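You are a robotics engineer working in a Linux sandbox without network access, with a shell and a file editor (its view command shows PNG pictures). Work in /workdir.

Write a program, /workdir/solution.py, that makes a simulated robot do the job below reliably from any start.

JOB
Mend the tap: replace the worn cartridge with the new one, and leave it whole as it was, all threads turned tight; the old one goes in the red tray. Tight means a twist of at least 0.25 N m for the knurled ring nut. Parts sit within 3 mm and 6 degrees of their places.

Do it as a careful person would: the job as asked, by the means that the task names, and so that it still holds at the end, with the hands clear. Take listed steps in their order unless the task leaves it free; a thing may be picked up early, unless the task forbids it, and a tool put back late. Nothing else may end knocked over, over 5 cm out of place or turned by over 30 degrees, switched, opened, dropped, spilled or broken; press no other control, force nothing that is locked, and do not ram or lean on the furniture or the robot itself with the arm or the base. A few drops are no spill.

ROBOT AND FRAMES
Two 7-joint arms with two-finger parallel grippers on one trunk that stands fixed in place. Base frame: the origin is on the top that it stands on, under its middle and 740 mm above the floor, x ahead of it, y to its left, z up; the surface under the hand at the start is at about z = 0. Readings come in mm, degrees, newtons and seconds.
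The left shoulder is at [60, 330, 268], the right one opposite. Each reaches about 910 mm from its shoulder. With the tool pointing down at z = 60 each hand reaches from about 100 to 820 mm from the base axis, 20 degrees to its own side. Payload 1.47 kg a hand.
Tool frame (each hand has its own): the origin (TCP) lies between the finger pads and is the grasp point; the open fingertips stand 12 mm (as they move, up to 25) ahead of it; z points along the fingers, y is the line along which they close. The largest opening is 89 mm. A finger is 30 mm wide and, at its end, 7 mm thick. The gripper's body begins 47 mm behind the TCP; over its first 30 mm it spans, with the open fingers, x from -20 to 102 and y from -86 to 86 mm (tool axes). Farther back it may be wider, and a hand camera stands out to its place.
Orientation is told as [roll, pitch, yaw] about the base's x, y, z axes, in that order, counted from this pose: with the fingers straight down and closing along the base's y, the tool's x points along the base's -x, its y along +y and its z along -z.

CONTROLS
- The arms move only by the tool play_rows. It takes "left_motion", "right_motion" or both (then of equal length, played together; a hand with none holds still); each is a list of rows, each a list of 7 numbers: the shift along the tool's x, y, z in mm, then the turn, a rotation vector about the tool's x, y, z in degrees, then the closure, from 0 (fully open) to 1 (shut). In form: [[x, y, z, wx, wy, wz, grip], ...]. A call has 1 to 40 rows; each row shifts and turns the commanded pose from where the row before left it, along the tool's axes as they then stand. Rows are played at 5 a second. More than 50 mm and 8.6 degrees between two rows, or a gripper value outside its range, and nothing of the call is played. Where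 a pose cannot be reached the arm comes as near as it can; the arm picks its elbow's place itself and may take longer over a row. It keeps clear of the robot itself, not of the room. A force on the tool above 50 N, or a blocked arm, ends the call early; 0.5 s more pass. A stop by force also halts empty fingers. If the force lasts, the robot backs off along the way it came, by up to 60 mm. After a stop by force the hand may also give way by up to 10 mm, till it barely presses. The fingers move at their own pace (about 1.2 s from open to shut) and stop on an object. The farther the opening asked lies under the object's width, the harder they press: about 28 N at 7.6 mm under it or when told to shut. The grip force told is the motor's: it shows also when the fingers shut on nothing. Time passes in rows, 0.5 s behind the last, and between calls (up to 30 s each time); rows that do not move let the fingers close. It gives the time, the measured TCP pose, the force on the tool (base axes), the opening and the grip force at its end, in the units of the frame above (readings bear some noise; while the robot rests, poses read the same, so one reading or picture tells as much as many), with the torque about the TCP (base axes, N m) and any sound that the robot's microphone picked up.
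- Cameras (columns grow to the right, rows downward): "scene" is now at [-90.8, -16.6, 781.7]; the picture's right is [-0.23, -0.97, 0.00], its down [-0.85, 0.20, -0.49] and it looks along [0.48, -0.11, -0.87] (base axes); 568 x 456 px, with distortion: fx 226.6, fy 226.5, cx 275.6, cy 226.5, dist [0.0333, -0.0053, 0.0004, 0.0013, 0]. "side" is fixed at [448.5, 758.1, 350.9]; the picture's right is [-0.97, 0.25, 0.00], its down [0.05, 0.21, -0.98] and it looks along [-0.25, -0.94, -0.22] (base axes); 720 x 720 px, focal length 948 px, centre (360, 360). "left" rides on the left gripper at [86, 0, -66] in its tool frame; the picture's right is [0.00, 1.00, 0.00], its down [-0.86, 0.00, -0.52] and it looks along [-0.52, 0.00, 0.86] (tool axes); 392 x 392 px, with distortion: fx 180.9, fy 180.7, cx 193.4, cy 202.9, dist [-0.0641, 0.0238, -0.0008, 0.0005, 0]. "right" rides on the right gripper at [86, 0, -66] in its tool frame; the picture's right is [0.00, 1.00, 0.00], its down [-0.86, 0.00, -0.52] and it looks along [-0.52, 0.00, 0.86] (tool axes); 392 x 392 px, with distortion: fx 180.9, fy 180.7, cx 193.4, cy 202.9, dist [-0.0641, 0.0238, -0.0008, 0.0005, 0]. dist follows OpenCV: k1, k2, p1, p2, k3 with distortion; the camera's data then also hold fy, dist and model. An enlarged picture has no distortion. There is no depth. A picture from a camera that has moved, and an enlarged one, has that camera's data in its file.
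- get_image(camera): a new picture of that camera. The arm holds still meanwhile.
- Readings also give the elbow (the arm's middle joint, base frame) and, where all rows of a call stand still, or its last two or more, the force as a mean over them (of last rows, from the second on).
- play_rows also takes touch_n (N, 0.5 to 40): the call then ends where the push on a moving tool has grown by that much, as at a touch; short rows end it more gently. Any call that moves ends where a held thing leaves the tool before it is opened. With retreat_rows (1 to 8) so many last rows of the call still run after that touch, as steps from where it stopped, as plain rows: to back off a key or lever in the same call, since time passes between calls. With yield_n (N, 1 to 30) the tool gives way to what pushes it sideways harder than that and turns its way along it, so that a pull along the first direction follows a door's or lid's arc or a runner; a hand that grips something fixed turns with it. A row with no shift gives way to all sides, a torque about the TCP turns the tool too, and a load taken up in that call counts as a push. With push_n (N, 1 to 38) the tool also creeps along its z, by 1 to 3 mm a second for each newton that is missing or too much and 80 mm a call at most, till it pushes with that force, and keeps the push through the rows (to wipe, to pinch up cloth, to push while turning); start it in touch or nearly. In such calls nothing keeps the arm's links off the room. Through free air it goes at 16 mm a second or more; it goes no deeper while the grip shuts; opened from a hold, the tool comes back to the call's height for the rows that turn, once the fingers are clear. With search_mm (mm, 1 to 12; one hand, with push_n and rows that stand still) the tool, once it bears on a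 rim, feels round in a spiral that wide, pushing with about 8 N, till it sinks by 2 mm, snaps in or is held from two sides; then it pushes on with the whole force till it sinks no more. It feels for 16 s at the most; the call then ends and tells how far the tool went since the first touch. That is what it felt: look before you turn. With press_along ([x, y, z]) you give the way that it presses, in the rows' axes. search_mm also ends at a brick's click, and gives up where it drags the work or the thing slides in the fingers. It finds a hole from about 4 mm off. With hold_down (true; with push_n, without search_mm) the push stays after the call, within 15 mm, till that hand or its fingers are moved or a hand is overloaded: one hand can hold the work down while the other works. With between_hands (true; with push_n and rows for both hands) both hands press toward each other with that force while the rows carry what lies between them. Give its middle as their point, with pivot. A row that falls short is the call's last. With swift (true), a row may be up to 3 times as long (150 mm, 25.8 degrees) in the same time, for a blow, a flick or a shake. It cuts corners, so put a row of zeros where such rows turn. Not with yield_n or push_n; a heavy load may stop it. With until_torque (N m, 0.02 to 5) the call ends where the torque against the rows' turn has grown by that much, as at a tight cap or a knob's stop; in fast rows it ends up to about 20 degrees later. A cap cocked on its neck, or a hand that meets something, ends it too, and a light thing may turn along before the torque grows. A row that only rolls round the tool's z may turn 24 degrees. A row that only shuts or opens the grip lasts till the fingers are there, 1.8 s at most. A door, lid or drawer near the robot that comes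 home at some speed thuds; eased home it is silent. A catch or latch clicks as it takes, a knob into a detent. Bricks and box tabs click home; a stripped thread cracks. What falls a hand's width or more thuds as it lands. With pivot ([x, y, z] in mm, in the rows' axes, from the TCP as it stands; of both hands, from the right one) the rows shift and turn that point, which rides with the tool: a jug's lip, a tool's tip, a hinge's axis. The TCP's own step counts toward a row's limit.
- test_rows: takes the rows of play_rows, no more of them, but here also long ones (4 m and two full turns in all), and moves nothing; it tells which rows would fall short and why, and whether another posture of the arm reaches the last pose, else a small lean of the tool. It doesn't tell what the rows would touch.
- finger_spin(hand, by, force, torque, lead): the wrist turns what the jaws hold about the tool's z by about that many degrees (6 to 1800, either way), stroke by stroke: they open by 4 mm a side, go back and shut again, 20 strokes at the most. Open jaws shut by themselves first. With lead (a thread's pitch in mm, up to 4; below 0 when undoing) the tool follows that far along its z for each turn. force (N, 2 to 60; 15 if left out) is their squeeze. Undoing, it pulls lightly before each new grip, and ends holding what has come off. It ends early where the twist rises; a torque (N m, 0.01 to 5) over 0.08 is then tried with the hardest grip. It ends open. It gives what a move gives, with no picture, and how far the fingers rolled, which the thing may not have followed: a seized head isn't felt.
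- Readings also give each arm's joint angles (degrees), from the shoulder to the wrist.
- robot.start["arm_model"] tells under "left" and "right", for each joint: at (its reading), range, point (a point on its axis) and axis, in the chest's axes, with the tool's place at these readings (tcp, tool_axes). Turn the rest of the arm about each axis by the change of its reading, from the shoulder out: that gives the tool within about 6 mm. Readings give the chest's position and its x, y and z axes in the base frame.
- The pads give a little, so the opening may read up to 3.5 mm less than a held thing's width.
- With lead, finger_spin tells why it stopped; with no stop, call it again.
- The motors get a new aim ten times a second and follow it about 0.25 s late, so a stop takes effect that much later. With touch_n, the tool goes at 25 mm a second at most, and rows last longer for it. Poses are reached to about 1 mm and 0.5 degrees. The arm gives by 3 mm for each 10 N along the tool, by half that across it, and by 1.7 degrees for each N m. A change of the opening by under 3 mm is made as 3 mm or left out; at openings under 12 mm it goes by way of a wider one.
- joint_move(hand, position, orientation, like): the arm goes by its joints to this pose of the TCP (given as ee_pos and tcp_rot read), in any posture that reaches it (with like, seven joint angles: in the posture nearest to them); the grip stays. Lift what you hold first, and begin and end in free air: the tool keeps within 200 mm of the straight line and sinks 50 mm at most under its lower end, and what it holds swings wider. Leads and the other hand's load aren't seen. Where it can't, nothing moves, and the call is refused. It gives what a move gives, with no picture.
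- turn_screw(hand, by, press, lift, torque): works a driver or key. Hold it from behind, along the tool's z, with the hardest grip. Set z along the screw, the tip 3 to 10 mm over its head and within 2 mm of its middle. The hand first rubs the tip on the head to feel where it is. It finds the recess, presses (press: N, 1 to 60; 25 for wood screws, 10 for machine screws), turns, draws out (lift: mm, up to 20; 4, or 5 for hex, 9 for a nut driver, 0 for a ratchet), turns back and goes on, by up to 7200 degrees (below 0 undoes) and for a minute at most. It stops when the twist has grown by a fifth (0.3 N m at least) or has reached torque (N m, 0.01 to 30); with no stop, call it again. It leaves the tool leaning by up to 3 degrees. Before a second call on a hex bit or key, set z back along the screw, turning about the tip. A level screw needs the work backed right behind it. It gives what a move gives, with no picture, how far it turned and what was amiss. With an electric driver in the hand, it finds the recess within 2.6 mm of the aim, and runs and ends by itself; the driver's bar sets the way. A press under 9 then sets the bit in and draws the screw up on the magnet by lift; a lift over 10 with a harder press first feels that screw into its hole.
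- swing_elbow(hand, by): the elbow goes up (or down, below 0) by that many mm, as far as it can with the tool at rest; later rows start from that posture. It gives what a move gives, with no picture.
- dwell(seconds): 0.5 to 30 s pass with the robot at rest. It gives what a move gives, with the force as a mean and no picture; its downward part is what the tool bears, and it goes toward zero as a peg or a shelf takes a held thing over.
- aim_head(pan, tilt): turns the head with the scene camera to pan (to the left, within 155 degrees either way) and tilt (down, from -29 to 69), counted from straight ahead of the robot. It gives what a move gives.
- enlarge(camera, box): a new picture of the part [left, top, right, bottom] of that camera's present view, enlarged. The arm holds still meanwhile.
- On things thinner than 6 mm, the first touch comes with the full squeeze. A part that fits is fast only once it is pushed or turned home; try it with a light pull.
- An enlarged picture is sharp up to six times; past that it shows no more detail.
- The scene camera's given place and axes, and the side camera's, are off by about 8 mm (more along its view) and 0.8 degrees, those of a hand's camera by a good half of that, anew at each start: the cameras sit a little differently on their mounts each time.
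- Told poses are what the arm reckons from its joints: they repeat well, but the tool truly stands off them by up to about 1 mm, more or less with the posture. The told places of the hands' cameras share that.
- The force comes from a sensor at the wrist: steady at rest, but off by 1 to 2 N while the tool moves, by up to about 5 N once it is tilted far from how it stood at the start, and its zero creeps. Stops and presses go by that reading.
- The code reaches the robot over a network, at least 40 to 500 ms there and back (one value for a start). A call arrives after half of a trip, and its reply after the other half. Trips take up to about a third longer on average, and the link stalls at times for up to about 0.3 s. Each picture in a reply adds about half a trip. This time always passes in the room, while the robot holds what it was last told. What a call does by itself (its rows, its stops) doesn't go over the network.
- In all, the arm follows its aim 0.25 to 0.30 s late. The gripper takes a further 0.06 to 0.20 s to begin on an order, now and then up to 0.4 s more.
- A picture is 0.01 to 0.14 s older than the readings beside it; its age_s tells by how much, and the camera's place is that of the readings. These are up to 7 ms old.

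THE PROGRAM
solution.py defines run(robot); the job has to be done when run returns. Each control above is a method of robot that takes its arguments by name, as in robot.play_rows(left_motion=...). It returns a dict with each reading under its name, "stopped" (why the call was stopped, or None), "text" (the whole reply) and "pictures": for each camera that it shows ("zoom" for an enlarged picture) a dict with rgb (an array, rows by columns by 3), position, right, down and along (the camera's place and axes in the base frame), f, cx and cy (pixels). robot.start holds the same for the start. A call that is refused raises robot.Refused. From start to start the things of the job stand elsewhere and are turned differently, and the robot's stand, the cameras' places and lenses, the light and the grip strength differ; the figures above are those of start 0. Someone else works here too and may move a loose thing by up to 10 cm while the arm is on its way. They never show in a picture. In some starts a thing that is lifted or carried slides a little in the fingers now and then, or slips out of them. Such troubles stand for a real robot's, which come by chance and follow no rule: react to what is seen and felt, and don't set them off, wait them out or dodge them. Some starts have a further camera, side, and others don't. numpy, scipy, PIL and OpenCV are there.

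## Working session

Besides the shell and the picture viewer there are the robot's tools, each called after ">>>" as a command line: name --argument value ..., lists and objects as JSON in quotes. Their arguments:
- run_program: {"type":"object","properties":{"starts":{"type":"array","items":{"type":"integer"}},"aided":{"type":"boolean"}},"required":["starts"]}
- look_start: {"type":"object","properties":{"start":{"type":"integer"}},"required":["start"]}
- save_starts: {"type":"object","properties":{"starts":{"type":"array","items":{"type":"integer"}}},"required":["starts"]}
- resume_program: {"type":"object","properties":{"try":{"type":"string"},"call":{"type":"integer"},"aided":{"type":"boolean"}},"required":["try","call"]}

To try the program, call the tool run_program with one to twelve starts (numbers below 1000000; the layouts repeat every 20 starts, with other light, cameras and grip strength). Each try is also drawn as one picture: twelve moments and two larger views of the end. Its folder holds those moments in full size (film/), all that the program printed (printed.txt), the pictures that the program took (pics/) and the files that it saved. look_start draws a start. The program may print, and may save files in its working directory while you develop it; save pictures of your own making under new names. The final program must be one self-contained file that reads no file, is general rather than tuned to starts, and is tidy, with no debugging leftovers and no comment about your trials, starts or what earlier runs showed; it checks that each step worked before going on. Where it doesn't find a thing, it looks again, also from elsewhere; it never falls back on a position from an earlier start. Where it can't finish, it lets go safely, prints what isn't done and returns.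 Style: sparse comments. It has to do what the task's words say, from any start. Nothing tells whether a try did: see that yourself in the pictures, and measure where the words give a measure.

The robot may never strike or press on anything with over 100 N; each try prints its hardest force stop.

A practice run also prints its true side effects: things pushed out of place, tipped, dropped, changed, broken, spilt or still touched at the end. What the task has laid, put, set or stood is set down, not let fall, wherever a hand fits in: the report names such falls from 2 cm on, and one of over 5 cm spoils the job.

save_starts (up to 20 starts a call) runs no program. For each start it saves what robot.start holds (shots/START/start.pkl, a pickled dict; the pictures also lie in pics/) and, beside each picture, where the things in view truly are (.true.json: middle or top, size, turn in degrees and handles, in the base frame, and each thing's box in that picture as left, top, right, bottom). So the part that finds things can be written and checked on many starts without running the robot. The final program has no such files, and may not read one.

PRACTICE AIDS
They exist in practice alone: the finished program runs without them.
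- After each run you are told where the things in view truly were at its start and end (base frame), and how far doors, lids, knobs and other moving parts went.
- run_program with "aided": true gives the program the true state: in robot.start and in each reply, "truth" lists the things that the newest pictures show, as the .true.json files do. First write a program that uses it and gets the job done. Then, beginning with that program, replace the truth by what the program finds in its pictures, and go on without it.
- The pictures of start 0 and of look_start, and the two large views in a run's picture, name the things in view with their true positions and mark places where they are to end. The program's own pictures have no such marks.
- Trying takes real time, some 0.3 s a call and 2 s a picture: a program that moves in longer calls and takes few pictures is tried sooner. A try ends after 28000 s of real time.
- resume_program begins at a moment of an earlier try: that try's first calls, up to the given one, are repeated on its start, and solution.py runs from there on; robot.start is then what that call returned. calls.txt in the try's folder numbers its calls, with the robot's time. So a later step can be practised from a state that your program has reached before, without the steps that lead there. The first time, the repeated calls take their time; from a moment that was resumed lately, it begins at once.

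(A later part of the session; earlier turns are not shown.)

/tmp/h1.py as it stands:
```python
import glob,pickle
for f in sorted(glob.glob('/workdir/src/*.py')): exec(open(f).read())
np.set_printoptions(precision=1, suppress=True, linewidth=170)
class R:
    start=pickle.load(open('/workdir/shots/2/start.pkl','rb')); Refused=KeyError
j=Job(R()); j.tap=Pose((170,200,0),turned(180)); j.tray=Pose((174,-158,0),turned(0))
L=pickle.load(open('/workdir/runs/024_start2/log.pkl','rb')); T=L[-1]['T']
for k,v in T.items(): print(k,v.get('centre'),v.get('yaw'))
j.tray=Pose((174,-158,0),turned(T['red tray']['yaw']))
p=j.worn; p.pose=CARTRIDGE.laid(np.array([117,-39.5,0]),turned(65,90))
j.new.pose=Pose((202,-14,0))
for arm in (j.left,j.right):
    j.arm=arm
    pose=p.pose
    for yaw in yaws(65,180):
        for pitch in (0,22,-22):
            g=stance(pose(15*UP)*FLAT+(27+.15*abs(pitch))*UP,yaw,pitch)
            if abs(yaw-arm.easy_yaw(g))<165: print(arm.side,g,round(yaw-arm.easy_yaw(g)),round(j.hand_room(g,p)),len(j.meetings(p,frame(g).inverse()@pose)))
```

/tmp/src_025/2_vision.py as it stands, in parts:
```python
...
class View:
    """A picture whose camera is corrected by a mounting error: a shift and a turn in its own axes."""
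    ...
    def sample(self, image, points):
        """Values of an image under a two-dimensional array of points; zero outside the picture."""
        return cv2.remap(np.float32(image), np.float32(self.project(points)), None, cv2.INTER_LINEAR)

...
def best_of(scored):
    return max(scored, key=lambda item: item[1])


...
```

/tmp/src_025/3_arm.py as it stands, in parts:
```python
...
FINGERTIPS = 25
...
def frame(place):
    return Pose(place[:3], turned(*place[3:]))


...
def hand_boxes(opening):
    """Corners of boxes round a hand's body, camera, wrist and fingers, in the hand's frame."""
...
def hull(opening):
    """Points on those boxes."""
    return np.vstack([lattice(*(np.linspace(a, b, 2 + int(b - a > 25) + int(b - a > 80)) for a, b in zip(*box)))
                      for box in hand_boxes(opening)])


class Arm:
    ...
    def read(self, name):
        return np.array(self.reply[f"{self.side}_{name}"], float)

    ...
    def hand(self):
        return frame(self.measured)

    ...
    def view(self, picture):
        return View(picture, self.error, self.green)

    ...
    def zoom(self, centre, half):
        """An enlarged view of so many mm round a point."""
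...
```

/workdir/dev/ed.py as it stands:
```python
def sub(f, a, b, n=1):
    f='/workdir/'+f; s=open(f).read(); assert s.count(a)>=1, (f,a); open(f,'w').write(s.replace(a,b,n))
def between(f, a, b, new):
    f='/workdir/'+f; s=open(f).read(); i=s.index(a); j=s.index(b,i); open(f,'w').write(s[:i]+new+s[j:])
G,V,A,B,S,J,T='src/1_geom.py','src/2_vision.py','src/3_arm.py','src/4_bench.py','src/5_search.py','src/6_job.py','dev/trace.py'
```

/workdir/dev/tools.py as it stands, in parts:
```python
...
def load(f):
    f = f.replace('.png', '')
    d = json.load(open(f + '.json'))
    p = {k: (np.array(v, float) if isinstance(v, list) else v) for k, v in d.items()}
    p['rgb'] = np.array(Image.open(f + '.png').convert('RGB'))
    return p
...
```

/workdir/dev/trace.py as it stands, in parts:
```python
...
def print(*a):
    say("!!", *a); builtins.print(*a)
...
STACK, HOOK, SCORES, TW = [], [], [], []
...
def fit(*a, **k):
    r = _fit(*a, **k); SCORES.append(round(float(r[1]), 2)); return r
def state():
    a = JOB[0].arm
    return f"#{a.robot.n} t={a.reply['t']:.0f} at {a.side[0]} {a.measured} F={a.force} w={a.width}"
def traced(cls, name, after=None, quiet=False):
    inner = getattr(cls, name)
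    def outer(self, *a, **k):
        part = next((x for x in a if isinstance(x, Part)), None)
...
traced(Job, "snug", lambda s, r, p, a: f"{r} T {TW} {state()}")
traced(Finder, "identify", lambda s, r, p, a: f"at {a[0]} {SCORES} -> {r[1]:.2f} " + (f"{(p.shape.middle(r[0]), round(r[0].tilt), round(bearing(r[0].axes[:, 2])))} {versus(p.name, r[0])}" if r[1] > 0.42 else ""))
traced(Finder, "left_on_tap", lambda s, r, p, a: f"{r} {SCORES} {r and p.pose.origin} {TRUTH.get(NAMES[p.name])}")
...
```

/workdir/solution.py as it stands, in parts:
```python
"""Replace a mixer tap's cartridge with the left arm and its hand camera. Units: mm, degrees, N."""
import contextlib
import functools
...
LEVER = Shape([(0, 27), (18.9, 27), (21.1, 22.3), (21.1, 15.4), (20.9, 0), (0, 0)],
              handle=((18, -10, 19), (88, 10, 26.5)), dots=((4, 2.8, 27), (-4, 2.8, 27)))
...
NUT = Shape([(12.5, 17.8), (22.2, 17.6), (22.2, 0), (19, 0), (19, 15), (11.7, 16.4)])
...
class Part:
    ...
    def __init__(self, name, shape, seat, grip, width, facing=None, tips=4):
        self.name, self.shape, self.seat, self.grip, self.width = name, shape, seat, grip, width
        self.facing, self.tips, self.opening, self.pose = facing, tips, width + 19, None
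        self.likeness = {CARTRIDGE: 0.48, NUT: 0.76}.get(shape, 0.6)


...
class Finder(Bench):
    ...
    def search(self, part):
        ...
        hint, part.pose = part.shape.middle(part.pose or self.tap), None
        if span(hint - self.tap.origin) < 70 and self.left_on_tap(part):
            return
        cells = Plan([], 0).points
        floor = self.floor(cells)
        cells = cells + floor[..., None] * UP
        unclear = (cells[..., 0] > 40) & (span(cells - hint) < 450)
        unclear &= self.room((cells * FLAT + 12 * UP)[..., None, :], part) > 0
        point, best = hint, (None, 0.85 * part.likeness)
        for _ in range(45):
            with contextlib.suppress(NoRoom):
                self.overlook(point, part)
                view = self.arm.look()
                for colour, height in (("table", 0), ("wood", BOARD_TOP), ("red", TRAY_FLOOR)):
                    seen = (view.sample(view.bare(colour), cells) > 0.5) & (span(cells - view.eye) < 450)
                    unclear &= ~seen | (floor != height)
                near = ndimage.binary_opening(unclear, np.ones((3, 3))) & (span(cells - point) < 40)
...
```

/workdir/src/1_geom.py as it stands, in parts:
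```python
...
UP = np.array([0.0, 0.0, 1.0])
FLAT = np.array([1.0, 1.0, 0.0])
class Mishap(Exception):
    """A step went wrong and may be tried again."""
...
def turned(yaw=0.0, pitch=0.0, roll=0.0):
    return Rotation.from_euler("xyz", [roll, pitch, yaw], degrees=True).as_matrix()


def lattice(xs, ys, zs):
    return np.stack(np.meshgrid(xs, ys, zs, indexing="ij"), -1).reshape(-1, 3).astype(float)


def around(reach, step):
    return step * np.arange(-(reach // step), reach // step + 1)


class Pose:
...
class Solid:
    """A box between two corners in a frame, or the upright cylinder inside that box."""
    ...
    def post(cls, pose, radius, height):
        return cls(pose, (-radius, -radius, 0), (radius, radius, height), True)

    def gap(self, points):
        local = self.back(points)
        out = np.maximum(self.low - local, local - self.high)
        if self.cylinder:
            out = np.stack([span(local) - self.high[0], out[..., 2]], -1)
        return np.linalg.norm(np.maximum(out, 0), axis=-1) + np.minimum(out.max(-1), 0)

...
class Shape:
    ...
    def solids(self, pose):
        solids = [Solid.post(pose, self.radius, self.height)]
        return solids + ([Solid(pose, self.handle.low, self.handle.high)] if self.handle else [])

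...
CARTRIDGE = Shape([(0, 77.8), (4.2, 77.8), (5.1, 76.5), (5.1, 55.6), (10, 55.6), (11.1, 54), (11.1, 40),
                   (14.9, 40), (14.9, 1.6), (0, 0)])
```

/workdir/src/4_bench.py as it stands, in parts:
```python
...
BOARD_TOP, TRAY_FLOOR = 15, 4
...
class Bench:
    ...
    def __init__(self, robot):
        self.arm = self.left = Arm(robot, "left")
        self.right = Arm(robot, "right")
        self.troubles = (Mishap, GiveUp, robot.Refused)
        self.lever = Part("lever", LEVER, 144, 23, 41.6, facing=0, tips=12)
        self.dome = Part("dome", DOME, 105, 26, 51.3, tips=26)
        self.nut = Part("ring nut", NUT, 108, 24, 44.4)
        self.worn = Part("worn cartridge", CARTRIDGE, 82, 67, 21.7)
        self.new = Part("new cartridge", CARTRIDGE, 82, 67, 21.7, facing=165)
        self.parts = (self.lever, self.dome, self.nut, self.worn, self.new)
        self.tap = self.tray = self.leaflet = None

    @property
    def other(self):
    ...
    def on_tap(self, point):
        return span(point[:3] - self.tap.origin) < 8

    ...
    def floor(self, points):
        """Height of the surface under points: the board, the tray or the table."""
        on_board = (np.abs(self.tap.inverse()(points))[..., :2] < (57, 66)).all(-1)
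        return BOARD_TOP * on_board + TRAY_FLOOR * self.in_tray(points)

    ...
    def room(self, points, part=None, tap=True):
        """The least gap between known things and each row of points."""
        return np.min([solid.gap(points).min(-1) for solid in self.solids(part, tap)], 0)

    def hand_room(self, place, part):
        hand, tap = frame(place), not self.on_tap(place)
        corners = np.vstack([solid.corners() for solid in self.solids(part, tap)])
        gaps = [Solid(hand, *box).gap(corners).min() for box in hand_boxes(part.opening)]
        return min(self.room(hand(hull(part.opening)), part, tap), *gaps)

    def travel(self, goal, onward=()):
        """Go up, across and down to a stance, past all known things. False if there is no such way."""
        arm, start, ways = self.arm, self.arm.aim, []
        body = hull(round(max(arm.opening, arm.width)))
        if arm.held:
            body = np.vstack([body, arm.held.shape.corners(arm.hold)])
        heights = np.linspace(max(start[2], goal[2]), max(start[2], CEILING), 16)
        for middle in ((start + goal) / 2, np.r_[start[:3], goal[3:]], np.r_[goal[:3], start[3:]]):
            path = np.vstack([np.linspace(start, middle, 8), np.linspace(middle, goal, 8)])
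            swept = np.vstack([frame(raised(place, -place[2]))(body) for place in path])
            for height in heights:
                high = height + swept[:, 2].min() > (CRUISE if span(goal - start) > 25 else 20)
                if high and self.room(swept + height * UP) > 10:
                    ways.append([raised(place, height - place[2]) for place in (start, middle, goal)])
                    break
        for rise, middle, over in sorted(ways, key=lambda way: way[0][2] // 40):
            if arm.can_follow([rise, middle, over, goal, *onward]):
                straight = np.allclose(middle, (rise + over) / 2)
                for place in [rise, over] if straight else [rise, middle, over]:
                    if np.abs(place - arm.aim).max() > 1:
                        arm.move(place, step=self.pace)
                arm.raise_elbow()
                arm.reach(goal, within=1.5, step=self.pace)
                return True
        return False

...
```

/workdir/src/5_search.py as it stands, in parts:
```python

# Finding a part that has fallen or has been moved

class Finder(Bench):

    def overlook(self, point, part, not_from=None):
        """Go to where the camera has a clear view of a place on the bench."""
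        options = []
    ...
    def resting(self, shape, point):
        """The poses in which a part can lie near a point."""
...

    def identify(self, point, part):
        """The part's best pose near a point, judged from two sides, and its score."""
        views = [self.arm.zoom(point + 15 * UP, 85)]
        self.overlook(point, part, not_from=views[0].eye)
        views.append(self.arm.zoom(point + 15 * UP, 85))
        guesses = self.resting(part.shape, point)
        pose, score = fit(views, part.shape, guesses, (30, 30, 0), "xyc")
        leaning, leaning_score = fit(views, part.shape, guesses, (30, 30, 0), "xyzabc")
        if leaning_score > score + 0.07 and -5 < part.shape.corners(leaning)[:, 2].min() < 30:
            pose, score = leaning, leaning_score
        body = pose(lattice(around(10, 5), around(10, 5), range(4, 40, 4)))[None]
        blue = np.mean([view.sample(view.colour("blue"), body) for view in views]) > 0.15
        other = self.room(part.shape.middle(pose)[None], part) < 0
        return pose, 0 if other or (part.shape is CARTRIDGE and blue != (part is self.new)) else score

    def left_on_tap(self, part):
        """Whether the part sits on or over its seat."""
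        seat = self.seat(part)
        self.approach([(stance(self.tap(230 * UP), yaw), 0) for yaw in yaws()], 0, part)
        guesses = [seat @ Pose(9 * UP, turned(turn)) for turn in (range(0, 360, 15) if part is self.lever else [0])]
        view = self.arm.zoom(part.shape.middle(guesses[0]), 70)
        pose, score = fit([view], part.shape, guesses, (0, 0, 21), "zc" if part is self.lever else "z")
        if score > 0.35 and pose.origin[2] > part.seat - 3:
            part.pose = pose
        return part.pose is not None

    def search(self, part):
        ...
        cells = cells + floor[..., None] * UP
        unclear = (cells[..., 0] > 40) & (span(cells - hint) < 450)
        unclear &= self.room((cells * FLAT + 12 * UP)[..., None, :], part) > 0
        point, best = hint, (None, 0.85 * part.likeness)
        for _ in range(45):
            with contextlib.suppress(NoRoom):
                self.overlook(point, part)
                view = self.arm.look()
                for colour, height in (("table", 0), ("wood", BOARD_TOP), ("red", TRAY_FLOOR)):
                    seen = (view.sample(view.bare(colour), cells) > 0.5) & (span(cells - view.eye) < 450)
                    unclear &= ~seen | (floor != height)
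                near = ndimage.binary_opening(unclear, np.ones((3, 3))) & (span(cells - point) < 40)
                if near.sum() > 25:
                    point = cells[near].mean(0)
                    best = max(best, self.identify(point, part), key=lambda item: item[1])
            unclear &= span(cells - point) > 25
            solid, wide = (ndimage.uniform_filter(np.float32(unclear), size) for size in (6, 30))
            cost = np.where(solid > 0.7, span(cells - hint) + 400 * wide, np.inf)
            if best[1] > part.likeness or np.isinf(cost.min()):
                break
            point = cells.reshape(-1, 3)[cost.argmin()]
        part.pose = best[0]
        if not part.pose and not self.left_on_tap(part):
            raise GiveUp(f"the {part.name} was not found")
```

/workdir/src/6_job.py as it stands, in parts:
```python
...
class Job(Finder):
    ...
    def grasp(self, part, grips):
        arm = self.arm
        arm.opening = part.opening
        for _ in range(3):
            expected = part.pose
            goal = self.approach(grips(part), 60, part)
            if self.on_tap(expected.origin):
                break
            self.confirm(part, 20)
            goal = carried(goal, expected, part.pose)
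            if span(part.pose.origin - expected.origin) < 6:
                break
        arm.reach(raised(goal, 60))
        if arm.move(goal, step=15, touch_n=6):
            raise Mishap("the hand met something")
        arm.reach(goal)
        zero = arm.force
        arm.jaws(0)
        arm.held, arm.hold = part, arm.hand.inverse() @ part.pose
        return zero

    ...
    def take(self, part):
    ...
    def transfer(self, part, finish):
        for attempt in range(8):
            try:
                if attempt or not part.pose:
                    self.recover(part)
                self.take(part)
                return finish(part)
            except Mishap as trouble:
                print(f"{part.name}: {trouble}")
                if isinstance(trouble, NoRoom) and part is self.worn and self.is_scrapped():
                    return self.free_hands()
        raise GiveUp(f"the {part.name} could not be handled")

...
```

```bash
cd /workdir && cat > /tmp/e2.py <<'EOF'
exec(open('/workdir/dev/ed.py').read())
between(S,'''    def identify(self, point, part):''','''    def left_on_tap''','''    def credit(self, views, part, pose):
        """From 0 to 1: whether the part can lie so, has its own colour and has bare floor round it."""
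        corners, middle = part.shape.corners(pose), part.shape.middle(pose)
        body = pose(lattice(around(10, 5), around(10, 5), range(4, 40, 4)))[None]
        blue = np.mean([view.sample(view.colour("blue"), body) for view in views]) > 0.15
        rests = -5 < (corners[:, 2] - self.floor(corners)).min() < 12
        free = self.room(corners, part) > -8 and self.room(middle[None], part) > 0
        if not (rests and free) or (part.shape is CARTRIDGE and blue != (part is self.new)):
            return 0
        colour = min(FLOORS, key=lambda name: abs(FLOORS[name] - corners[:, 2].min()))
        points = middle * FLAT + lattice(around(110, 5), around(110, 5), [FLOORS[colour]])
        gaps = np.min([solid.gap(points + 15 * UP) for solid in part.shape.solids(pose)], 0)
        ring = points[abs(gaps - 16) < 8][None]
        return 1 - np.mean([view.sample(~view.colour(colour), ring) for view in views]) / 2

    def identify(self, point, part):
        """The part's best pose near a point, judged from two sides, and its score."""
        views = [self.arm.zoom(point + 15 * UP, 85)]
        self.overlook(point, part, not_from=views[0].eye)
        views.append(self.arm.zoom(point + 15 * UP, 85))
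        found = fits(views, part.shape, self.resting(part.shape, point), (30, 30, 0), ("xyc", "xyzabc"))
        return best_of((pose, (score - leaning) * self.credit(views, part, pose))
                       for (pose, score), leaning in zip(found, itertools.cycle((0, 0.06))))

''')
sub(S,'''                for colour, height in (("table", 0), ("wood", BOARD_TOP), ("red", TRAY_FLOOR)):
''','''                for colour, height in FLOORS.items():
''')
sub(S,'''# Finding a part that has fallen or has been moved

''','''# Finding a part that has fallen or has been moved

FLOORS = {"table": 0, "wood": BOARD_TOP, "red": TRAY_FLOOR}


''')
sub(S,'np.ones((3, 3))','np.ones((5, 5))')
sub(S,'for size in (6, 30))','for size in (8, 30))')
sub(S,'solid > 0.7','solid > 0.8')
sub(S,'best = max(best, self.identify(point, part), key=lambda item: item[1])','best = best_of([best, self.identify(point, part)])')
between(B,'''        hand, tap = frame(place), not self.on_tap(place)
''','''    def travel''','''        hand, solids = frame(place), self.solids(part, not self.on_tap(place)) + self.snags
        corners, body = np.vstack([solid.corners() for solid in solids]), hand(hull(part.opening))
        gaps = [Solid(hand, *box).gap(corners).min() for box in hand_boxes(part.opening)]
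        return min(*gaps, *(solid.gap(body).min() for solid in solids))

''')
sub(B,'''        self.tap = self.tray = self.leaflet = None
''','''        self.tap = self.tray = self.leaflet = None
        self.snags = []  # where the fingertips met something unknown
''')
sub(J,'''            raise Mishap("the hand met something")
''','''            tips = arm.hand([(0, side * (part.opening / 2 + 6), 5 - FINGERTIPS) for side in (-1, 1)])
            self.snags += [Solid.post(Pose(tip * FLAT), 8, tip[2]) for tip in tips if not self.on_tap(goal)]
            raise Mishap("the hand met something")
''')
sub(J,'''                self.take(part)
                return finish(part)
''','''                self.take(part)
                self.snags = []
                return finish(part)
''')
sub(T,'''SCORES.append(round(float(r[1]), 2)); return r
''','''SCORES.append(round(float(r[1]), 2)); return r
_fits = fits
def fits(*a, **k):
    r = _fits(*a, **k)
    if len(a[4]) > 1: SCORES.append([round(float(max(s for _, s in r[i::2])), 2) for i in (0, 1)])
    return r
''')
sub(T,'if r[1] > 0.42 else','if r[1] > 0.33 else')
EOF
python3 /tmp/e2.py; sleep 420; cat /tmp/k1_0.txt /tmp/k1_1.txt; ps aux | grep k1.py | head
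```

```text
agent     8401  0.0  0.0   4320  2664 ?        S    15:50   0:00 grep k1.py
```

```bash
cd /workdir; cat /tmp/k1_0.txt /tmp/k1_1.txt; ps aux | grep "k1.py" | grep -v grep | wc -l; grep -n "def credit\|snags\|FLOORS" src/*.py; python3 - <<'EOF'
import pickle
for k in (0,1):
    D=pickle.load(open(f'/tmp/k1_{k}.pkl','rb')); print(len(D), D[-1]['run'])
EOF
```

```text
130
141
0
src/4_bench.py:47:        self.snags = []  # where the fingertips met something unknown
src/4_bench.py:89:        hand, solids = frame(place), self.solids(part, not self.on_tap(place)) + self.snags
src/5_search.py:5:FLOORS = {"table": 0, "wood": BOARD_TOP, "red": TRAY_FLOOR}
src/5_search.py:34:    def credit(self, views, part, pose):
src/5_search.py:43:        colour = min(FLOORS, key=lambda name: abs(FLOORS[name] - corners[:, 2].min()))
src/5_search.py:44:        points = middle * FLAT + lattice(around(110, 5), around(110, 5), [FLOORS[colour]])
src/5_search.py:84:                for colour, height in FLOORS.items():
src/6_job.py:64:            self.snags += [Solid.post(Pose(tip * FLAT), 8, tip[2]) for tip in tips if not self.on_tap(goal)]
src/6_job.py:398:                self.snags = []
130 /workdir/runs/025_start7
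141 /workdir/runs/025_start7
```

```bash
cd /workdir && cat > /tmp/k2.py <<'EOF'
exec(open('/tmp/h1.py').read().split("L=pickle")[0])
D=sum([pickle.load(open(f'/tmp/k1_{k}.pkl','rb')) for k in (0,1)],[]); D.sort(key=lambda d:(d['run'],d['i']))
run=None; out={}
for d in D:
    if d['run']!=run: run=d['run']; L=pickle.load(open(run+'/log.pkl','rb'))
    views=[View(r['pic'],r['error'],r['green']) for r in L[d['i']:d['i']+2]]
    for v in views: v.colour=functools.lru_cache(v.colour)
    part=[p for p in j.parts if p.name==d['name']][0]; F=[]
    j.tap=Pose(d['tap'][0],turned(d['tap'][1])); j.tray=Pose(d['tray'][0],d['tray'][1]@turned(90))
    for k,(o,a,s) in enumerate(d['R']):
        p=Pose(o,a); c=p((33.5,0,13.5)) if part is j.lever else part.shape.middle(p)
        err=min([np.linalg.norm(c-t['centre']) for t in d['truth'] if t]+[999])
        cr=j.credit(views,part,p); F.append(((s-0.06*(k%2))*cr,err,s,cr,k%2,p.tilt))
    f=max(F); has=min(x[1] for x in F)<6
    out.setdefault(d['name'],([],[]))[int(f[1]>=6)].append((round(float(f[0]),2),d['run'].split('/')[-1][1:].replace('_start','/'),d['i'],f"s{f[2]:.2f} c{f[3]:.2f} L{f[4]} t{f[5]:.0f} e{f[1]:.0f}"+' MISSED'*int(has and f[1]>=6)))
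for name,(T,F) in out.items():
    print(name,len(T),len(F))
    for x in sorted(T)[:5]: print('   T',*x)
    for x in sorted(F)[::-1][:8]: print('   F',*x)
    print('   missed',[x for x in F if 'MISS' in x[3]])
EOF
time python3 /tmp/k2.py
```

```text
lever 17 110
   T 0.54 25/13 22 s0.55 c0.98 L0 t90 e1
   T 0.55 25/13 25 s0.62 c0.97 L1 t88 e2
   T 0.56 24/1 60 s0.67 c0.92 L1 t65 e1
   T 0.58 25/13 205 s0.60 c0.97 L0 t90 e1
   T 0.58 25/5 12 s0.60 c0.98 L0 t0 e1
   F 0.44 25/2 15 s0.52 c0.84 L0 t60 e226
   F 0.41 23/10 16 s0.56 c0.81 L1 t73 e397
   F 0.4 25/2 12 s0.53 c0.75 L0 t90 e257
   F 0.4 25/13 172 s0.54 c0.83 L1 t51 e554
   F 0.39 24/10 42 s0.42 c0.93 L0 t60 e169
   F 0.38 25/2 87 s0.51 c0.85 L1 t49 e107
   F 0.38 25/2 84 s0.40 c0.97 L0 t90 e12
   F 0.38 24/10 49 s0.49 c0.78 L0 t60 e181
   missed [(0.33, '25/13', 16, 's0.33 c0.98 L0 t90 e14 MISSED')]
new cartridge 14 25
   T 0.33 25/14 141 s0.52 c0.73 L1 t73 e1
   T 0.54 25/4 79 s0.58 c0.93 L0 t90 e1
   T 0.55 25/14 148 s0.57 c0.97 L0 t90 e2
   T 0.59 23/0 31 s0.59 c1.00 L0 t90 e1
   T 0.59 23/1 20 s0.60 c0.99 L0 t90 e2
   F 0.17 25/14 116 s0.21 c0.80 L0 t180 e36
   F 0.0 25/4 76 s0.20 c0.00 L0 t90 e30
   F 0.0 25/4 73 s0.24 c0.00 L1 t166 e203
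   F 0.0 25/4 70 s0.22 c0.00 L0 t180 e202
   F 0.0 25/4 67 s0.20 c0.00 L0 t90 e170
   F 0.0 25/4 64 s0.25 c0.00 L1 t173 e127
   F 0.0 25/4 61 s0.23 c0.00 L0 t90 e149
   F 0.0 25/4 58 s0.21 c0.00 L1 t89 e224
   missed []
dome 14 39
   T 0.66 22/0 25 s0.68 c0.97 L0 t180 e1
   T 0.66 23/0 49 s0.68 c0.97 L0 t0 e1
   T 0.67 23/0 43 s0.70 c0.97 L0 t180 e1
   T 0.67 24/11 56 s0.70 c0.95 L0 t0 e1
   T 0.67 25/4 123 s0.69 c0.97 L0 t0 e1
   F 0.67 23/1 42 s0.70 c0.96 L0 t180 e159
   F 0.66 25/10 15 s0.74 c0.89 L0 t180 e205
   F 0.64 22/12 31 s0.73 c0.88 L0 t180 e366
   F 0.41 25/5 90 s0.51 c0.80 L0 t85 e191
   F 0.34 25/5 87 s0.42 c0.82 L0 t85 e173
   F 0.34 24/11 53 s0.40 c0.85 L0 t90 e360
   F 0.33 25/5 84 s0.52 c0.71 L1 t106 e187
   F 0.3 25/5 99 s0.37 c0.82 L0 t90 e195
   missed []
ring nut 11 39
   T 0.59 25/14 192 s0.77 c0.76 L0 t180 e3
   T 0.73 24/11 19 s0.87 c0.84 L0 t0 e2
   T 0.79 24/0 38 s0.93 c0.85 L0 t0 e1
   T 0.79 25/5 51 s0.90 c0.88 L0 t0 e1
   T 0.81 25/14 91 s0.85 c0.95 L0 t180 e1
   F 0.86 22/12 47 s0.92 c0.93 L0 t0 e191
   F 0.8 23/1 53 s0.81 c0.99 L0 t180 e182
   F 0.78 22/12 41 s0.81 c0.97 L0 t180 e176
   F 0.76 25/10 47 s0.84 c0.90 L0 t180 e239
   F 0.74 25/10 43 s0.81 c0.91 L0 t180 e239
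   F 0.45 25/14 73 s0.68 c0.66 L0 t85 e160
   F 0.44 25/10 34 s0.64 c0.76 L1 t79 e218
   F 0.4 25/5 48 s0.53 c0.75 L0 t85 e91
   missed []
worn cartridge 1 1
   T 0.49 24/2 25 s0.49 c0.99 L0 t90 e2
   F 0.11 24/2 22 s0.16 c0.71 L0 t90 e193
   missed []
real	0m11.055s
user	0m10.488s
sys	0m0.641s
```

```bash
cd /workdir && cat > /tmp/e3.py <<'EOF'
exec(open('/workdir/dev/ed.py').read())
sub(B,'{CARTRIDGE: 0.48, NUT: 0.76}.get(shape, 0.6)','{CARTRIDGE: 0.36, LEVER: 0.52}.get(shape, 0.58)')
sub(S,'0.85 * part.likeness','0.9 * part.likeness')
sub(G,'''"""Replace a mixer tap's cartridge with the left arm and its hand camera. Units: mm, degrees, N."""
''','''"""Replace a mixer tap's cartridge. Units: mm, degrees, N.

The left arm does the job and finds everything with its hand camera, by fitting outlines of the parts.
The right arm helps only to pick up a fallen part and to turn it upright.
"""
''')
EOF
python3 /tmp/e3.py && ./mk dev/trace.py && python3 -m pyflakes solution.py 2>&1 | head
```

```text
python3.13: No module named pyflakes
```

>>> run_program --starts '[40,41,42,43,44,45,46,47,48,49]' --aided true

```text
start 40: the program ran to its end; ended at 991 s after 601 calls; force stops 0; side effects: none; picture: runs/026_start40/film.png
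truly, at the start (base frame, mm): new cartridge middle [206.0, 86.0, 39.0], turned -69.0 degrees; chrome dome middle [320.0, 50.0, 122.0], turned -90.0 degrees; mixer lever middle [286.0, 50.0, 158.0], turned -90.0 degrees; worn cartridge middle [318.0, 50.0, 121.0], turned -90.0 degrees; scrap top [225.0, -128.0, 4.0], turned 38.0 degrees; leaflet middle [570.0, 41.0, 133.0], turned -90.0 degrees; red tray middle [225.0, -128.0, 13.0], turned 38.0 degrees
truly, at the end (base frame, mm): new cartridge middle [319.0, 50.0, 121.0], turned -91.0 degrees; chrome dome middle [320.0, 50.0, 122.0], turned -85.0 degrees; mixer lever middle [287.0, 50.0, 158.0], turned -90.0 degrees; worn cartridge middle [227.0, -132.0, 43.0], turned -115.0 degrees; scrap top [225.0, -128.0, 4.0], turned 38.0 degrees; red tray middle [225.0, -128.0, 13.0], turned 38.0 degrees; leaflet middle [570.0, 41.0, 133.0], turned -90.0 degrees
ring nut: stopped in row 10 (left hand): the held thing left the tool; the commanded pose is now the measured one

start 41: the program ran to its end; ended at 747 s after 528 calls; force stops 0; side effects: none; picture: runs/026_start41/film.png
truly, at the start (base frame, mm): new cartridge middle [393.0, 35.0, 39.0], turned 47.0 degrees; chrome dome middle [220.0, 150.0, 122.0], turned -90.0 degrees; mixer lever middle [186.0, 150.0, 158.0], turned -90.0 degrees; worn cartridge middle [218.0, 150.0, 121.0], turned -90.0 degrees; scrap top [271.0, -191.0, 4.0], turned -107.0 degrees; leaflet middle [462.0, 320.0, 133.0], turned -106.0 degrees; red tray middle [271.0, -191.0, 13.0], turned -107.0 degrees
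truly, at the end (base frame, mm): new cartridge middle [218.0, 150.0, 121.0], turned -90.0 degrees; chrome dome middle [220.0, 150.0, 122.0], turned 166.0 degrees; mixer lever middle [187.0, 149.0, 158.0], turned -89.0 degrees; worn cartridge middle [272.0, -193.0, 43.0], turned -83.0 degrees; scrap top [271.0, -191.0, 4.0], turned -107.0 degrees; red tray middle [271.0, -191.0, 13.0], turned -107.0 degrees
dome: it is not home
dome: it is not home

start 42: the program ran to its end; ended at 665 s after 429 calls; force stops 0; side effects: none; picture: runs/026_start42/film.png
truly, at the start (base frame, mm): new cartridge middle [202.0, -15.0, 39.0], turned 87.0 degrees; chrome dome middle [170.0, 200.0, 122.0], turned -90.0 degrees; mixer lever middle [136.0, 200.0, 158.0], turned -90.0 degrees; worn cartridge middle [168.0, 200.0, 121.0], turned -90.0 degrees; scrap top [173.0, -155.0, 4.0], turned -76.0 degrees; leaflet middle [414.0, 230.0, 133.0], turned -89.0 degrees
truly, at the end (base frame, mm): new cartridge middle [169.0, 200.0, 121.0], turned -91.0 degrees; chrome dome middle [170.0, 200.0, 122.0], turned 36.0 degrees; mixer lever middle [136.0, 200.0, 158.0], turned -90.0 degrees; worn cartridge middle [171.0, -158.0, 43.0], turned -122.0 degrees; scrap top [173.0, -155.0, 4.0], turned -76.0 degrees; red tray middle [173.0, -155.0, 13.0], turned -76.0 degrees

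start 43: the program ran to its end; ended at 732 s after 450 calls; force stops 0; side effects: none; picture: runs/026_start43/film.png
truly, at the start (base frame, mm): new cartridge middle [249.0, 61.0, 39.0], turned -167.0 degrees; chrome dome middle [170.0, 150.0, 122.0], turned -90.0 degrees; mixer lever middle [136.0, 150.0, 158.0], turned -90.0 degrees; worn cartridge middle [168.0, 150.0, 121.0], turned -90.0 degrees; scrap top [257.0, -53.0, 4.0], turned -102.0 degrees; leaflet middle [445.0, 312.0, 133.0], turned -70.0 degrees; red tray middle [257.0, -53.0, 13.0], turned -102.0 degrees
truly, at the end (base frame, mm): new cartridge middle [168.0, 150.0, 121.0], turned -90.0 degrees; chrome dome middle [170.0, 150.0, 122.0], turned -74.0 degrees; mixer lever middle [136.0, 151.0, 158.0], turned -91.0 degrees; worn cartridge middle [260.0, -57.0, 43.0], turned -61.0 degrees; scrap top [257.0, -53.0, 4.0], turned -102.0 degrees; red tray middle [257.0, -53.0, 13.0], turned -102.0 degrees

start 44: the program ran to its end; ended at 626 s after 431 calls; force stops 0; side effects: none; picture: runs/026_start44/film.png
truly, at the start (base frame, mm): new cartridge middle [249.0, 113.0, 39.0], turned 60.0 degrees; chrome dome middle [320.0, 50.0, 122.0], turned -90.0 degrees; mixer lever middle [286.0, 50.0, 158.0], turned -90.0 degrees; worn cartridge middle [318.0, 50.0, 121.0], turned -90.0 degrees; scrap top [386.0, -154.0, 4.0], turned -135.0 degrees; leaflet middle [631.0, 95.0, 133.0], turned -100.0 degrees; red tray middle [386.0, -154.0, 13.0], turned -135.0 degrees
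truly, at the end (base frame, mm): new cartridge middle [318.0, 50.0, 121.0], turned -90.0 degrees; chrome dome middle [320.0, 50.0, 122.0], turned -90.0 degrees; mixer lever middle [287.0, 51.0, 158.0], turned -91.0 degrees; worn cartridge middle [385.0, -157.0, 43.0], turned -101.0 degrees; scrap top [386.0, -154.0, 4.0], turned -135.0 degrees; red tray middle [386.0, -154.0, 13.0], turned -135.0 degrees; leaflet middle [631.0, 95.0, 133.0], turned -100.0 degrees

start 45: the program ran to its end; ended at 23 s after 18 calls; force stops 0; side effects: none; picture: runs/026_start45/film.png
truly, at the start (base frame, mm): new cartridge middle [218.0, 40.0, 39.0], turned -81.0 degrees; chrome dome middle [170.0, 150.0, 122.0], turned -90.0 degrees; mixer lever middle [136.0, 150.0, 158.0], turned -90.0 degrees; worn cartridge middle [168.0, 150.0, 121.0], turned -90.0 degrees; scrap top [188.0, -78.0, 4.0], turned -126.0 degrees; leaflet middle [435.0, 241.0, 133.0], turned -76.0 degrees; red tray middle [188.0, -78.0, 13.0], turned -126.0 degrees
truly, at the end (base frame, mm): new cartridge middle [218.0, 40.0, 39.0], turned -81.0 degrees; chrome dome middle [170.0, 150.0, 122.0], turned -90.0 degrees; mixer lever middle [136.0, 150.0, 158.0], turned -90.0 degrees; worn cartridge middle [168.0, 150.0, 121.0], turned -90.0 degrees; scrap top [188.0, -78.0, 4.0], turned -126.0 degrees; red tray middle [188.0, -78.0, 13.0], turned -126.0 degrees; leaflet middle [435.0, 241.0, 133.0], turned -76.0 degrees
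Stopped: the right hand cannot make way. Not done: take the lever off, take the dome off, unscrew the ring nut, put the worn cartridge in the tray, fit the new cartridge, tighten the ring nut, snap the dome on, snap the lever on.

start 46: the program ran to its end; ended at 696 s after 466 calls; force stops 0; side effects: none; picture: runs/026_start46/film.png
truly, at the start (base frame, mm): new cartridge middle [293.0, -20.0, 39.0], turned -7.0 degrees; chrome dome middle [220.0, 150.0, 122.0], turned -90.0 degrees; mixer lever middle [186.0, 150.0, 158.0], turned -90.0 degrees; worn cartridge middle [218.0, 150.0, 121.0], turned -90.0 degrees; scrap top [278.0, -179.0, 4.0], turned -69.0 degrees; red tray middle [278.0, -179.0, 13.0], turned -69.0 degrees; leaflet middle [492.0, 273.0, 133.0], turned -74.0 degrees
truly, at the end (base frame, mm): new cartridge middle [218.0, 150.0, 121.0], turned -91.0 degrees; chrome dome middle [220.0, 150.0, 122.0], turned -62.0 degrees; mixer lever middle [186.0, 150.0, 158.0], turned -90.0 degrees; worn cartridge middle [277.0, -182.0, 43.0], turned -111.0 degrees; scrap top [278.0, -179.0, 4.0], turned -69.0 degrees; red tray middle [278.0, -179.0, 13.0], turned -69.0 degrees

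start 47: the program ran to its end; ended at 688 s after 474 calls; force stops 0; side effects: none; picture: runs/026_start47/film.png
truly, at the start (base frame, mm): new cartridge middle [267.0, 181.0, 39.0], turned -100.0 degrees; chrome dome middle [170.0, 150.0, 122.0], turned -90.0 degrees; mixer lever middle [136.0, 150.0, 158.0], turned -90.0 degrees; worn cartridge middle [168.0, 150.0, 121.0], turned -90.0 degrees; scrap top [52.0, -175.0, 4.0], turned -61.0 degrees; leaflet middle [504.0, 131.0, 133.0], turned -88.0 degrees; contact glue tube middle [490.0, 660.0, 75.0], turned -99.0 degrees
truly, at the end (base frame, mm): new cartridge middle [168.0, 150.0, 121.0], turned -90.0 degrees; chrome dome middle [170.0, 150.0, 122.0], turned -30.0 degrees; mixer lever middle [136.0, 151.0, 158.0], turned -91.0 degrees; worn cartridge middle [51.0, -144.0, 43.0], turned -90.0 degrees; scrap top [52.0, -175.0, 4.0], turned -61.0 degrees; red tray middle [52.0, -175.0, 13.0], turned -61.0 degrees

start 48: the program ran to its end; ended at 659 s after 439 calls; force stops 0; side effects: none; picture: runs/026_start48/film.png
truly, at the start (base frame, mm): new cartridge middle [165.0, 116.0, 39.0], turned -72.0 degrees; chrome dome middle [270.0, 250.0, 122.0], turned -90.0 degrees; mixer lever middle [236.0, 250.0, 158.0], turned -90.0 degrees; worn cartridge middle [268.0, 250.0, 121.0], turned -90.0 degrees; scrap top [357.0, 55.0, 4.0], turned -83.0 degrees; leaflet middle [511.0, 395.0, 133.0], turned -87.0 degrees; red tray middle [357.0, 55.0, 13.0], turned -83.0 degrees; contact glue tube middle [590.0, 760.0, 75.0], turned -99.0 degrees
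truly, at the end (base frame, mm): new cartridge middle [268.0, 250.0, 121.0], turned -89.0 degrees; chrome dome middle [270.0, 250.0, 122.0], turned -90.0 degrees; mixer lever middle [236.0, 250.0, 158.0], turned -91.0 degrees; worn cartridge middle [358.0, 58.0, 43.0], turned -87.0 degrees; scrap top [357.0, 55.0, 4.0], turned -83.0 degrees; red tray middle [357.0, 55.0, 13.0], turned -83.0 degrees; leaflet middle [511.0, 395.0, 133.0], turned -87.0 degrees

start 49: the program ran to its end; ended at 672 s after 490 calls; force stops 0; side effects: none; picture: runs/026_start49/film.png
truly, at the start (base frame, mm): new cartridge middle [257.0, 39.0, 39.0], turned -165.0 degrees; chrome dome middle [320.0, 150.0, 122.0], turned -90.0 degrees; mixer lever middle [286.0, 150.0, 158.0], turned -90.0 degrees; worn cartridge middle [318.0, 150.0, 121.0], turned -90.0 degrees; scrap top [264.0, -150.0, 4.0], turned -85.0 degrees; leaflet middle [561.0, 299.0, 133.0], turned -107.0 degrees; red tray middle [264.0, -150.0, 13.0], turned -85.0 degrees
truly, at the end (base frame, mm): new cartridge middle [318.0, 150.0, 121.0], turned -91.0 degrees; chrome dome middle [320.0, 150.0, 122.0], turned -90.0 degrees; mixer lever middle [286.0, 151.0, 158.0], turned -91.0 degrees; worn cartridge middle [266.0, -153.0, 43.0], turned -97.0 degrees; scrap top [264.0, -150.0, 4.0], turned -85.0 degrees; red tray middle [264.0, -150.0, 13.0], turned -85.0 degrees
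ring nut: stopped in row 14 (left hand): the held thing left the tool; the commanded pose is now the measured one
ring nut: stopped in row 5 (left hand): the held thing left the tool; the commanded pose is now the measured one
```

```bash
cd /workdir; cat runs/026_start45/log.txt | cut -c1-330; echo; grep -n "dome" runs/026_start41/log.txt | cut -c1-200 | tail -40; for s in 40 41 42 43 44 46 47 48 49; do grep -h "calibrate\|snug" runs/026_start$s/log.txt | cut -c1-170; done
```

```text
  lay_out  views 3 tap (array([180., 144.,   0.]), 150) [10. -6.] tray [185.2 -80.8   0. ] [-2.8 -2.8] leaflet [338.5 218.9   0. ] new [232.  40.   0.] [14.  0.] 
  stow RAISED NoRoom('the right hand cannot make way') #16 t=20 at l [259.8 -59.6 330.  199.9  -0.2   0.1] F=[ 0.1 -0.1  0.1] w=88.8 []
!! Stopped: the right hand cannot make way. Not done: take the lever off, take the dome off, unscrew the ring nut, put the worn cartridge in the tray, fit the new cartridge, tighten the ring nut, snap the dome on, snap the lever on.

111:    inspect dome hold [ -0.2  -0.2 -25.8] -59.7 err [ 0.8  0.5 -0.1] 
112:    approach dome [220.3 149.8 130.8 135.   -0.8   0. ] strain 3 room 78 q [ 44.2 -47.    3.5 159.3   2.7  68.3   0.5] 
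113:      sight dome [0.55] [221.8 150.2 174.7] 75.2 err [ 1.8 -0.8  0.7] 
114:      sight dome [0.53] [221.4 150.6 174.2] 75.2 err [ 1.4 -0.4  0.2] 
115:    inspect dome hold [ -0.5  -0.4 -25.8] -59.7 err [ 1.4 -0.4  0.2] 
117:    release dome #376 t=561 at l [220.5 150.3 131.9 135.   -0.7  -0.1] F=[ 0.1 -0.2 -0.2] w=70.9 
122:!! dome: it is not home
125:        approach dome [220.3 150.1 230.  135.    0.    0. ] strain 3 room 120 q [ 43.3 -49.3   4.1 155.6   3.1  73.3   0.1] 
126:      left_on_tap dome True [0.5] [220.3 150.1 105.5] {'name': 'chrome dome', 'centre': [220.0, 150.0, 122.0], 'size': [51.0, 51.0, 33.0], 'yaw': 165.0, 'tilt': 0, 'foot_top_z': [105.0, 138.0]} 
127:    search dome {'name': 'chrome dome', 'centre': [220.0, 150.0, 122.0], 'size': [51.0, 51.0, 33.0], 'yaw': 165.0, 'tilt': 0, 'foot_top_z': [105.0, 138.0]} 
128:  recover dome #396 t=584 at l [220.3 150.3 230.4 135.    0.3  -0.1] F=[-0.1 -0.1 -0.4] w=69.9 
129:      approach dome [220.3 150.1 131.5 135.1   0.    0. ] strain 3 room 79 q [ 43.4 -47.7   4.7 161.1   3.7  66.4   0.1] 
130:    grasp dome #405 t=595 at l [220.3 149.8 131.7 135.    0.1   0. ] F=[ 0.1  0.  -0.3] w=50.4 
133:      sight dome [0.55] [222.  148.6 173.6] -179.9 err [ 1.  -0.4  0.6] 
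134:      sight dome [0.53] [221.7 149.  173.1] -179.9 err [ 0.7 -0.   0.1] 
135:    inspect dome hold [ -0.4  -0.3 -26.2] 45.1 err [ 0.7 -0.   0.1] 
136:    approach dome [219.8 150.2 131.2 135.    0.1   0. ] strain 3 room 79 q [ 42.9 -48.2   4.9 160.1   3.9  67.9  -0.2] 
137:      sight dome [0.56] [220.  150.  173.4] -179.9 err [ 1.  -1.   0.4] 
138:      sight dome [0.55] [219.8 150.3 173. ] -179.9 err [ 0.8 -0.7  0. ] 
139:    inspect dome hold [ -0.3  -0.1 -26.2] 45.1 err [ 0.8 -0.7  0. ] 
141:    release dome #424 t=619 at l [220.7 149.4 131.8 135.    0.1   0. ] F=[-0.2 -0.2 -0.2] w=70.9 
146:!! dome: it is not home
149:        approach dome [220.3 150.1 230.  135.    0.    0. ] strain 3 room 120 q [ 42.  -48.8   5.1 155.3   4.   73.5  -0.8] 
150:      left_on_tap dome True [0.48] [220.3 150.1 104.9] {'name': 'chrome dome', 'centre': [220.0, 150.0, 122.0], 'size': [51.0, 51.0, 33.0], 'yaw': 165.0, 'tilt': 0, 'foot_top_z': [105.0, 138.0]} 
151:    search dome {'name': 'chrome dome', 'centre': [220.0, 150.0, 122.0], 'size': [51.0, 51.0, 33.0], 'yaw': 165.0, 'tilt': 0, 'foot_top_z': [105.0, 138.0]} 
152:  recover dome #444 t=642 at l [220.3 150.  230.1 135.    0.    0. ] F=[ 0.  -0.2 -0.3] w=69.9 
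153:      approach dome [220.3 150.1 130.9 135.1   0.    0. ] strain 3 room 79 q [ 42.1 -47.5   5.7 161.1   4.6  66.4  -1. ] 
154:    grasp dome #450 t=650 at l [219.8 150.3 130.9 135.    0.    0.1] F=[ 0.  -0.2  0.3] w=50.7 
157:      sight dome [0.56] [221.8 148.2 174.6] -179.9 err [ 0.8 -0.8  0.6] 
158:      sight dome [0.53] [221.4 148.7 174. ] -179.9 err [ 0.4 -0.3  0. ] 
159:    inspect dome hold [ -0.9  -0.3 -26. ] 45.1 err [ 0.4 -0.3  0. ] 
160:    approach dome [219.5 150.6 131.  135.    0.    0. ] strain 3 room 79 q [ 41.7 -48.2   5.8 159.9   4.7  68.3  -1.2] 
161:      sight dome [0.57] [220.8 149.7 174.5] -179.9 err [ 0.8 -0.3  0.5] 
162:      sight dome [0.55] [220.5 150.1 174. ] -179.9 err [0.5 0.1 0. ] 
163:    inspect dome hold [ -1.   -0.3 -26. ] 45.1 err [0.5 0.1 0. ] 
165:    release dome #468 t=673 at l [220.1 150.1 132.2 135.    0.    0. ] F=[ 0.1 -0.2 -0.3] w=70.9 
168:    press dome #478 t=688 at l [220.  149.8 172.7 134.9   0.2  -0.3] F=[-0.2 -0.2 -0.4] w=70.5 
169:      sight dome [0.48] [220.5 149.6 105. ] -179.9 err [ 0.5 -0.4 -0. ] 
170:    check_seat dome #480 t=689 at l [219.3 149.6 205.1 134.9   0.3  -0.2] F=[ 0.  -0.1 -0.1] w=70.5 
171:transfer dome #480 t=689 at l [219.3 149.6 205.1 134.9   0.3  -0.2] F=[ 0.  -0.1 -0.1] w=70.5 [171s]
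  calibrate  error [ 0.7  2.3 -2.6 -0.3 -0.1 -0. ] tap [319.5  49.1   0. ] 179.8 [-0.5 -0.9] [23s]
    snug  True T [0.06, -0.09, 0.2, 0.0, 0.1, 0.08, 0.09, -0.09, 0.18, -0.12, 0.17, 0.06, 0.16, 0.06, 0.23, 0.02, 0.21, 0.01, 0.3, 0.22, 0.12, -0.07, 0.28, 0.11, 0.27, 0.
  calibrate  error [ 6.1 -1.5  1.6 -0.1 -0.2 -0.3] tap [220.3 150.1   0. ] -179.9 [0.3 0.1] [22s]
    snug  True T [0.18, 0.16, 0.57, 0.45, 0.62, 0.49] #346 t=520 at l [220.3 149.6 131.   93.3  -0.1  -0.2] F=[-0.6 -0.4 -0.3] w=44.8 
  calibrate  error [-2.9 -5.2  1.9 -0.1 -0.3 -0.1] tap [170.8 198.9   0. ] 179.6 [ 0.8 -1.1] [26s]
    snug  True T [0.18, -0.05, 0.56, 0.41, 0.6, 0.35, 0.49, 0.59] #341 t=545 at l [170.7 199.9 130.7  90.3   0.2  -0.1] F=[0.3 0.5 0.2] w=44.8 
  calibrate  error [ 1.7 -0.6 -2.2  0.1 -0.3 -0.1] tap [169.6 149.8   0. ] 179.4 [-0.4 -0.2] [27s]
    snug  True T [-0.06, -0.09, 0.13, 0.08, 0.17, 0.16, 0.13, 0.11, 0.21, -0.02, 0.24, 0.04, 0.28, 0.12, 0.33, 0.31, 0.26, 0.18, 0.26, 0.24, 0.47, 0.43, 0.48, 0.43] #359 
  calibrate  error [ 0.8  3.8 -1.4  0.   0.3  0.2] tap [319.7  49.9   0. ] 179.8 [-0.3 -0.1] [20s]
    snug  True T [0.39, 0.12, 0.66, 0.41, 0.47, 0.3] #332 t=501 at l [319.6  49.4 132.6  96.3   0.1   0. ] F=[-0.4 -0.1  0.3] w=44.0 
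  calibrate  error [-1.1 -0.4  4.3  0.3  0.1  0.1] tap [219.7 149.2   0. ] -179.8 [-0.3 -0.8] [24s]
    snug  True T [0.08, -0.03, 0.07, 0.13, 0.12, 0.11, 0.11, -0.09, 0.12, 0.15, 0.22, 0.21, 0.26, -0.1, 0.14, 0.28, 0.37, 0.09, 0.41, 0.39, 0.43, 0.31, 0.4, 0.31, 0.48, 0
  calibrate  error [ 0.9 -2.  -0.7 -0.   0.1  0. ] tap [169.6 150.4   0. ] -180.0 [-0.4  0.4] [25s]
    snug  True T [0.42, 0.13, 0.24, 0.11, 0.4, 0.31, 0.54, 0.51, 0.47, 0.23] #363 t=556 at l [170.  150.1 131.   81.    0.1   0. ] F=[-1.9  1.5  1.1] w=43.5 [19s]
  calibrate  error [ 1.2 -6.7 -1.4 -0.  -0.2 -0.4] tap [269.8 250.5   0. ] 180.0 [-0.2  0.5] [23s]
    snug  True T [0.35, 0.36, 0.62, 0.33, 0.63, 0.5] #344 t=535 at l [269.6 250.3 131.5 122.7   0.    0.1] F=[-0.3 -1.1  0.1] w=43.5 
  calibrate  error [ 2.7 -1.1  2.2 -0.3  0.7  0. ] tap [320.9 150.1   0. ] -179.5 [0.9 0.1] [22s]
    snug  True T [-0.02, -0.14, 0.28, -0.07, 0.43, 0.01, 0.5, 0.09, 0.49, 0.27, 0.56, 0.18, 0.64, 0.52] #400 t=561 at l [320.7 149.1 131.5 104.5   0.1  -0.1] F=[-0.2  0.4
```

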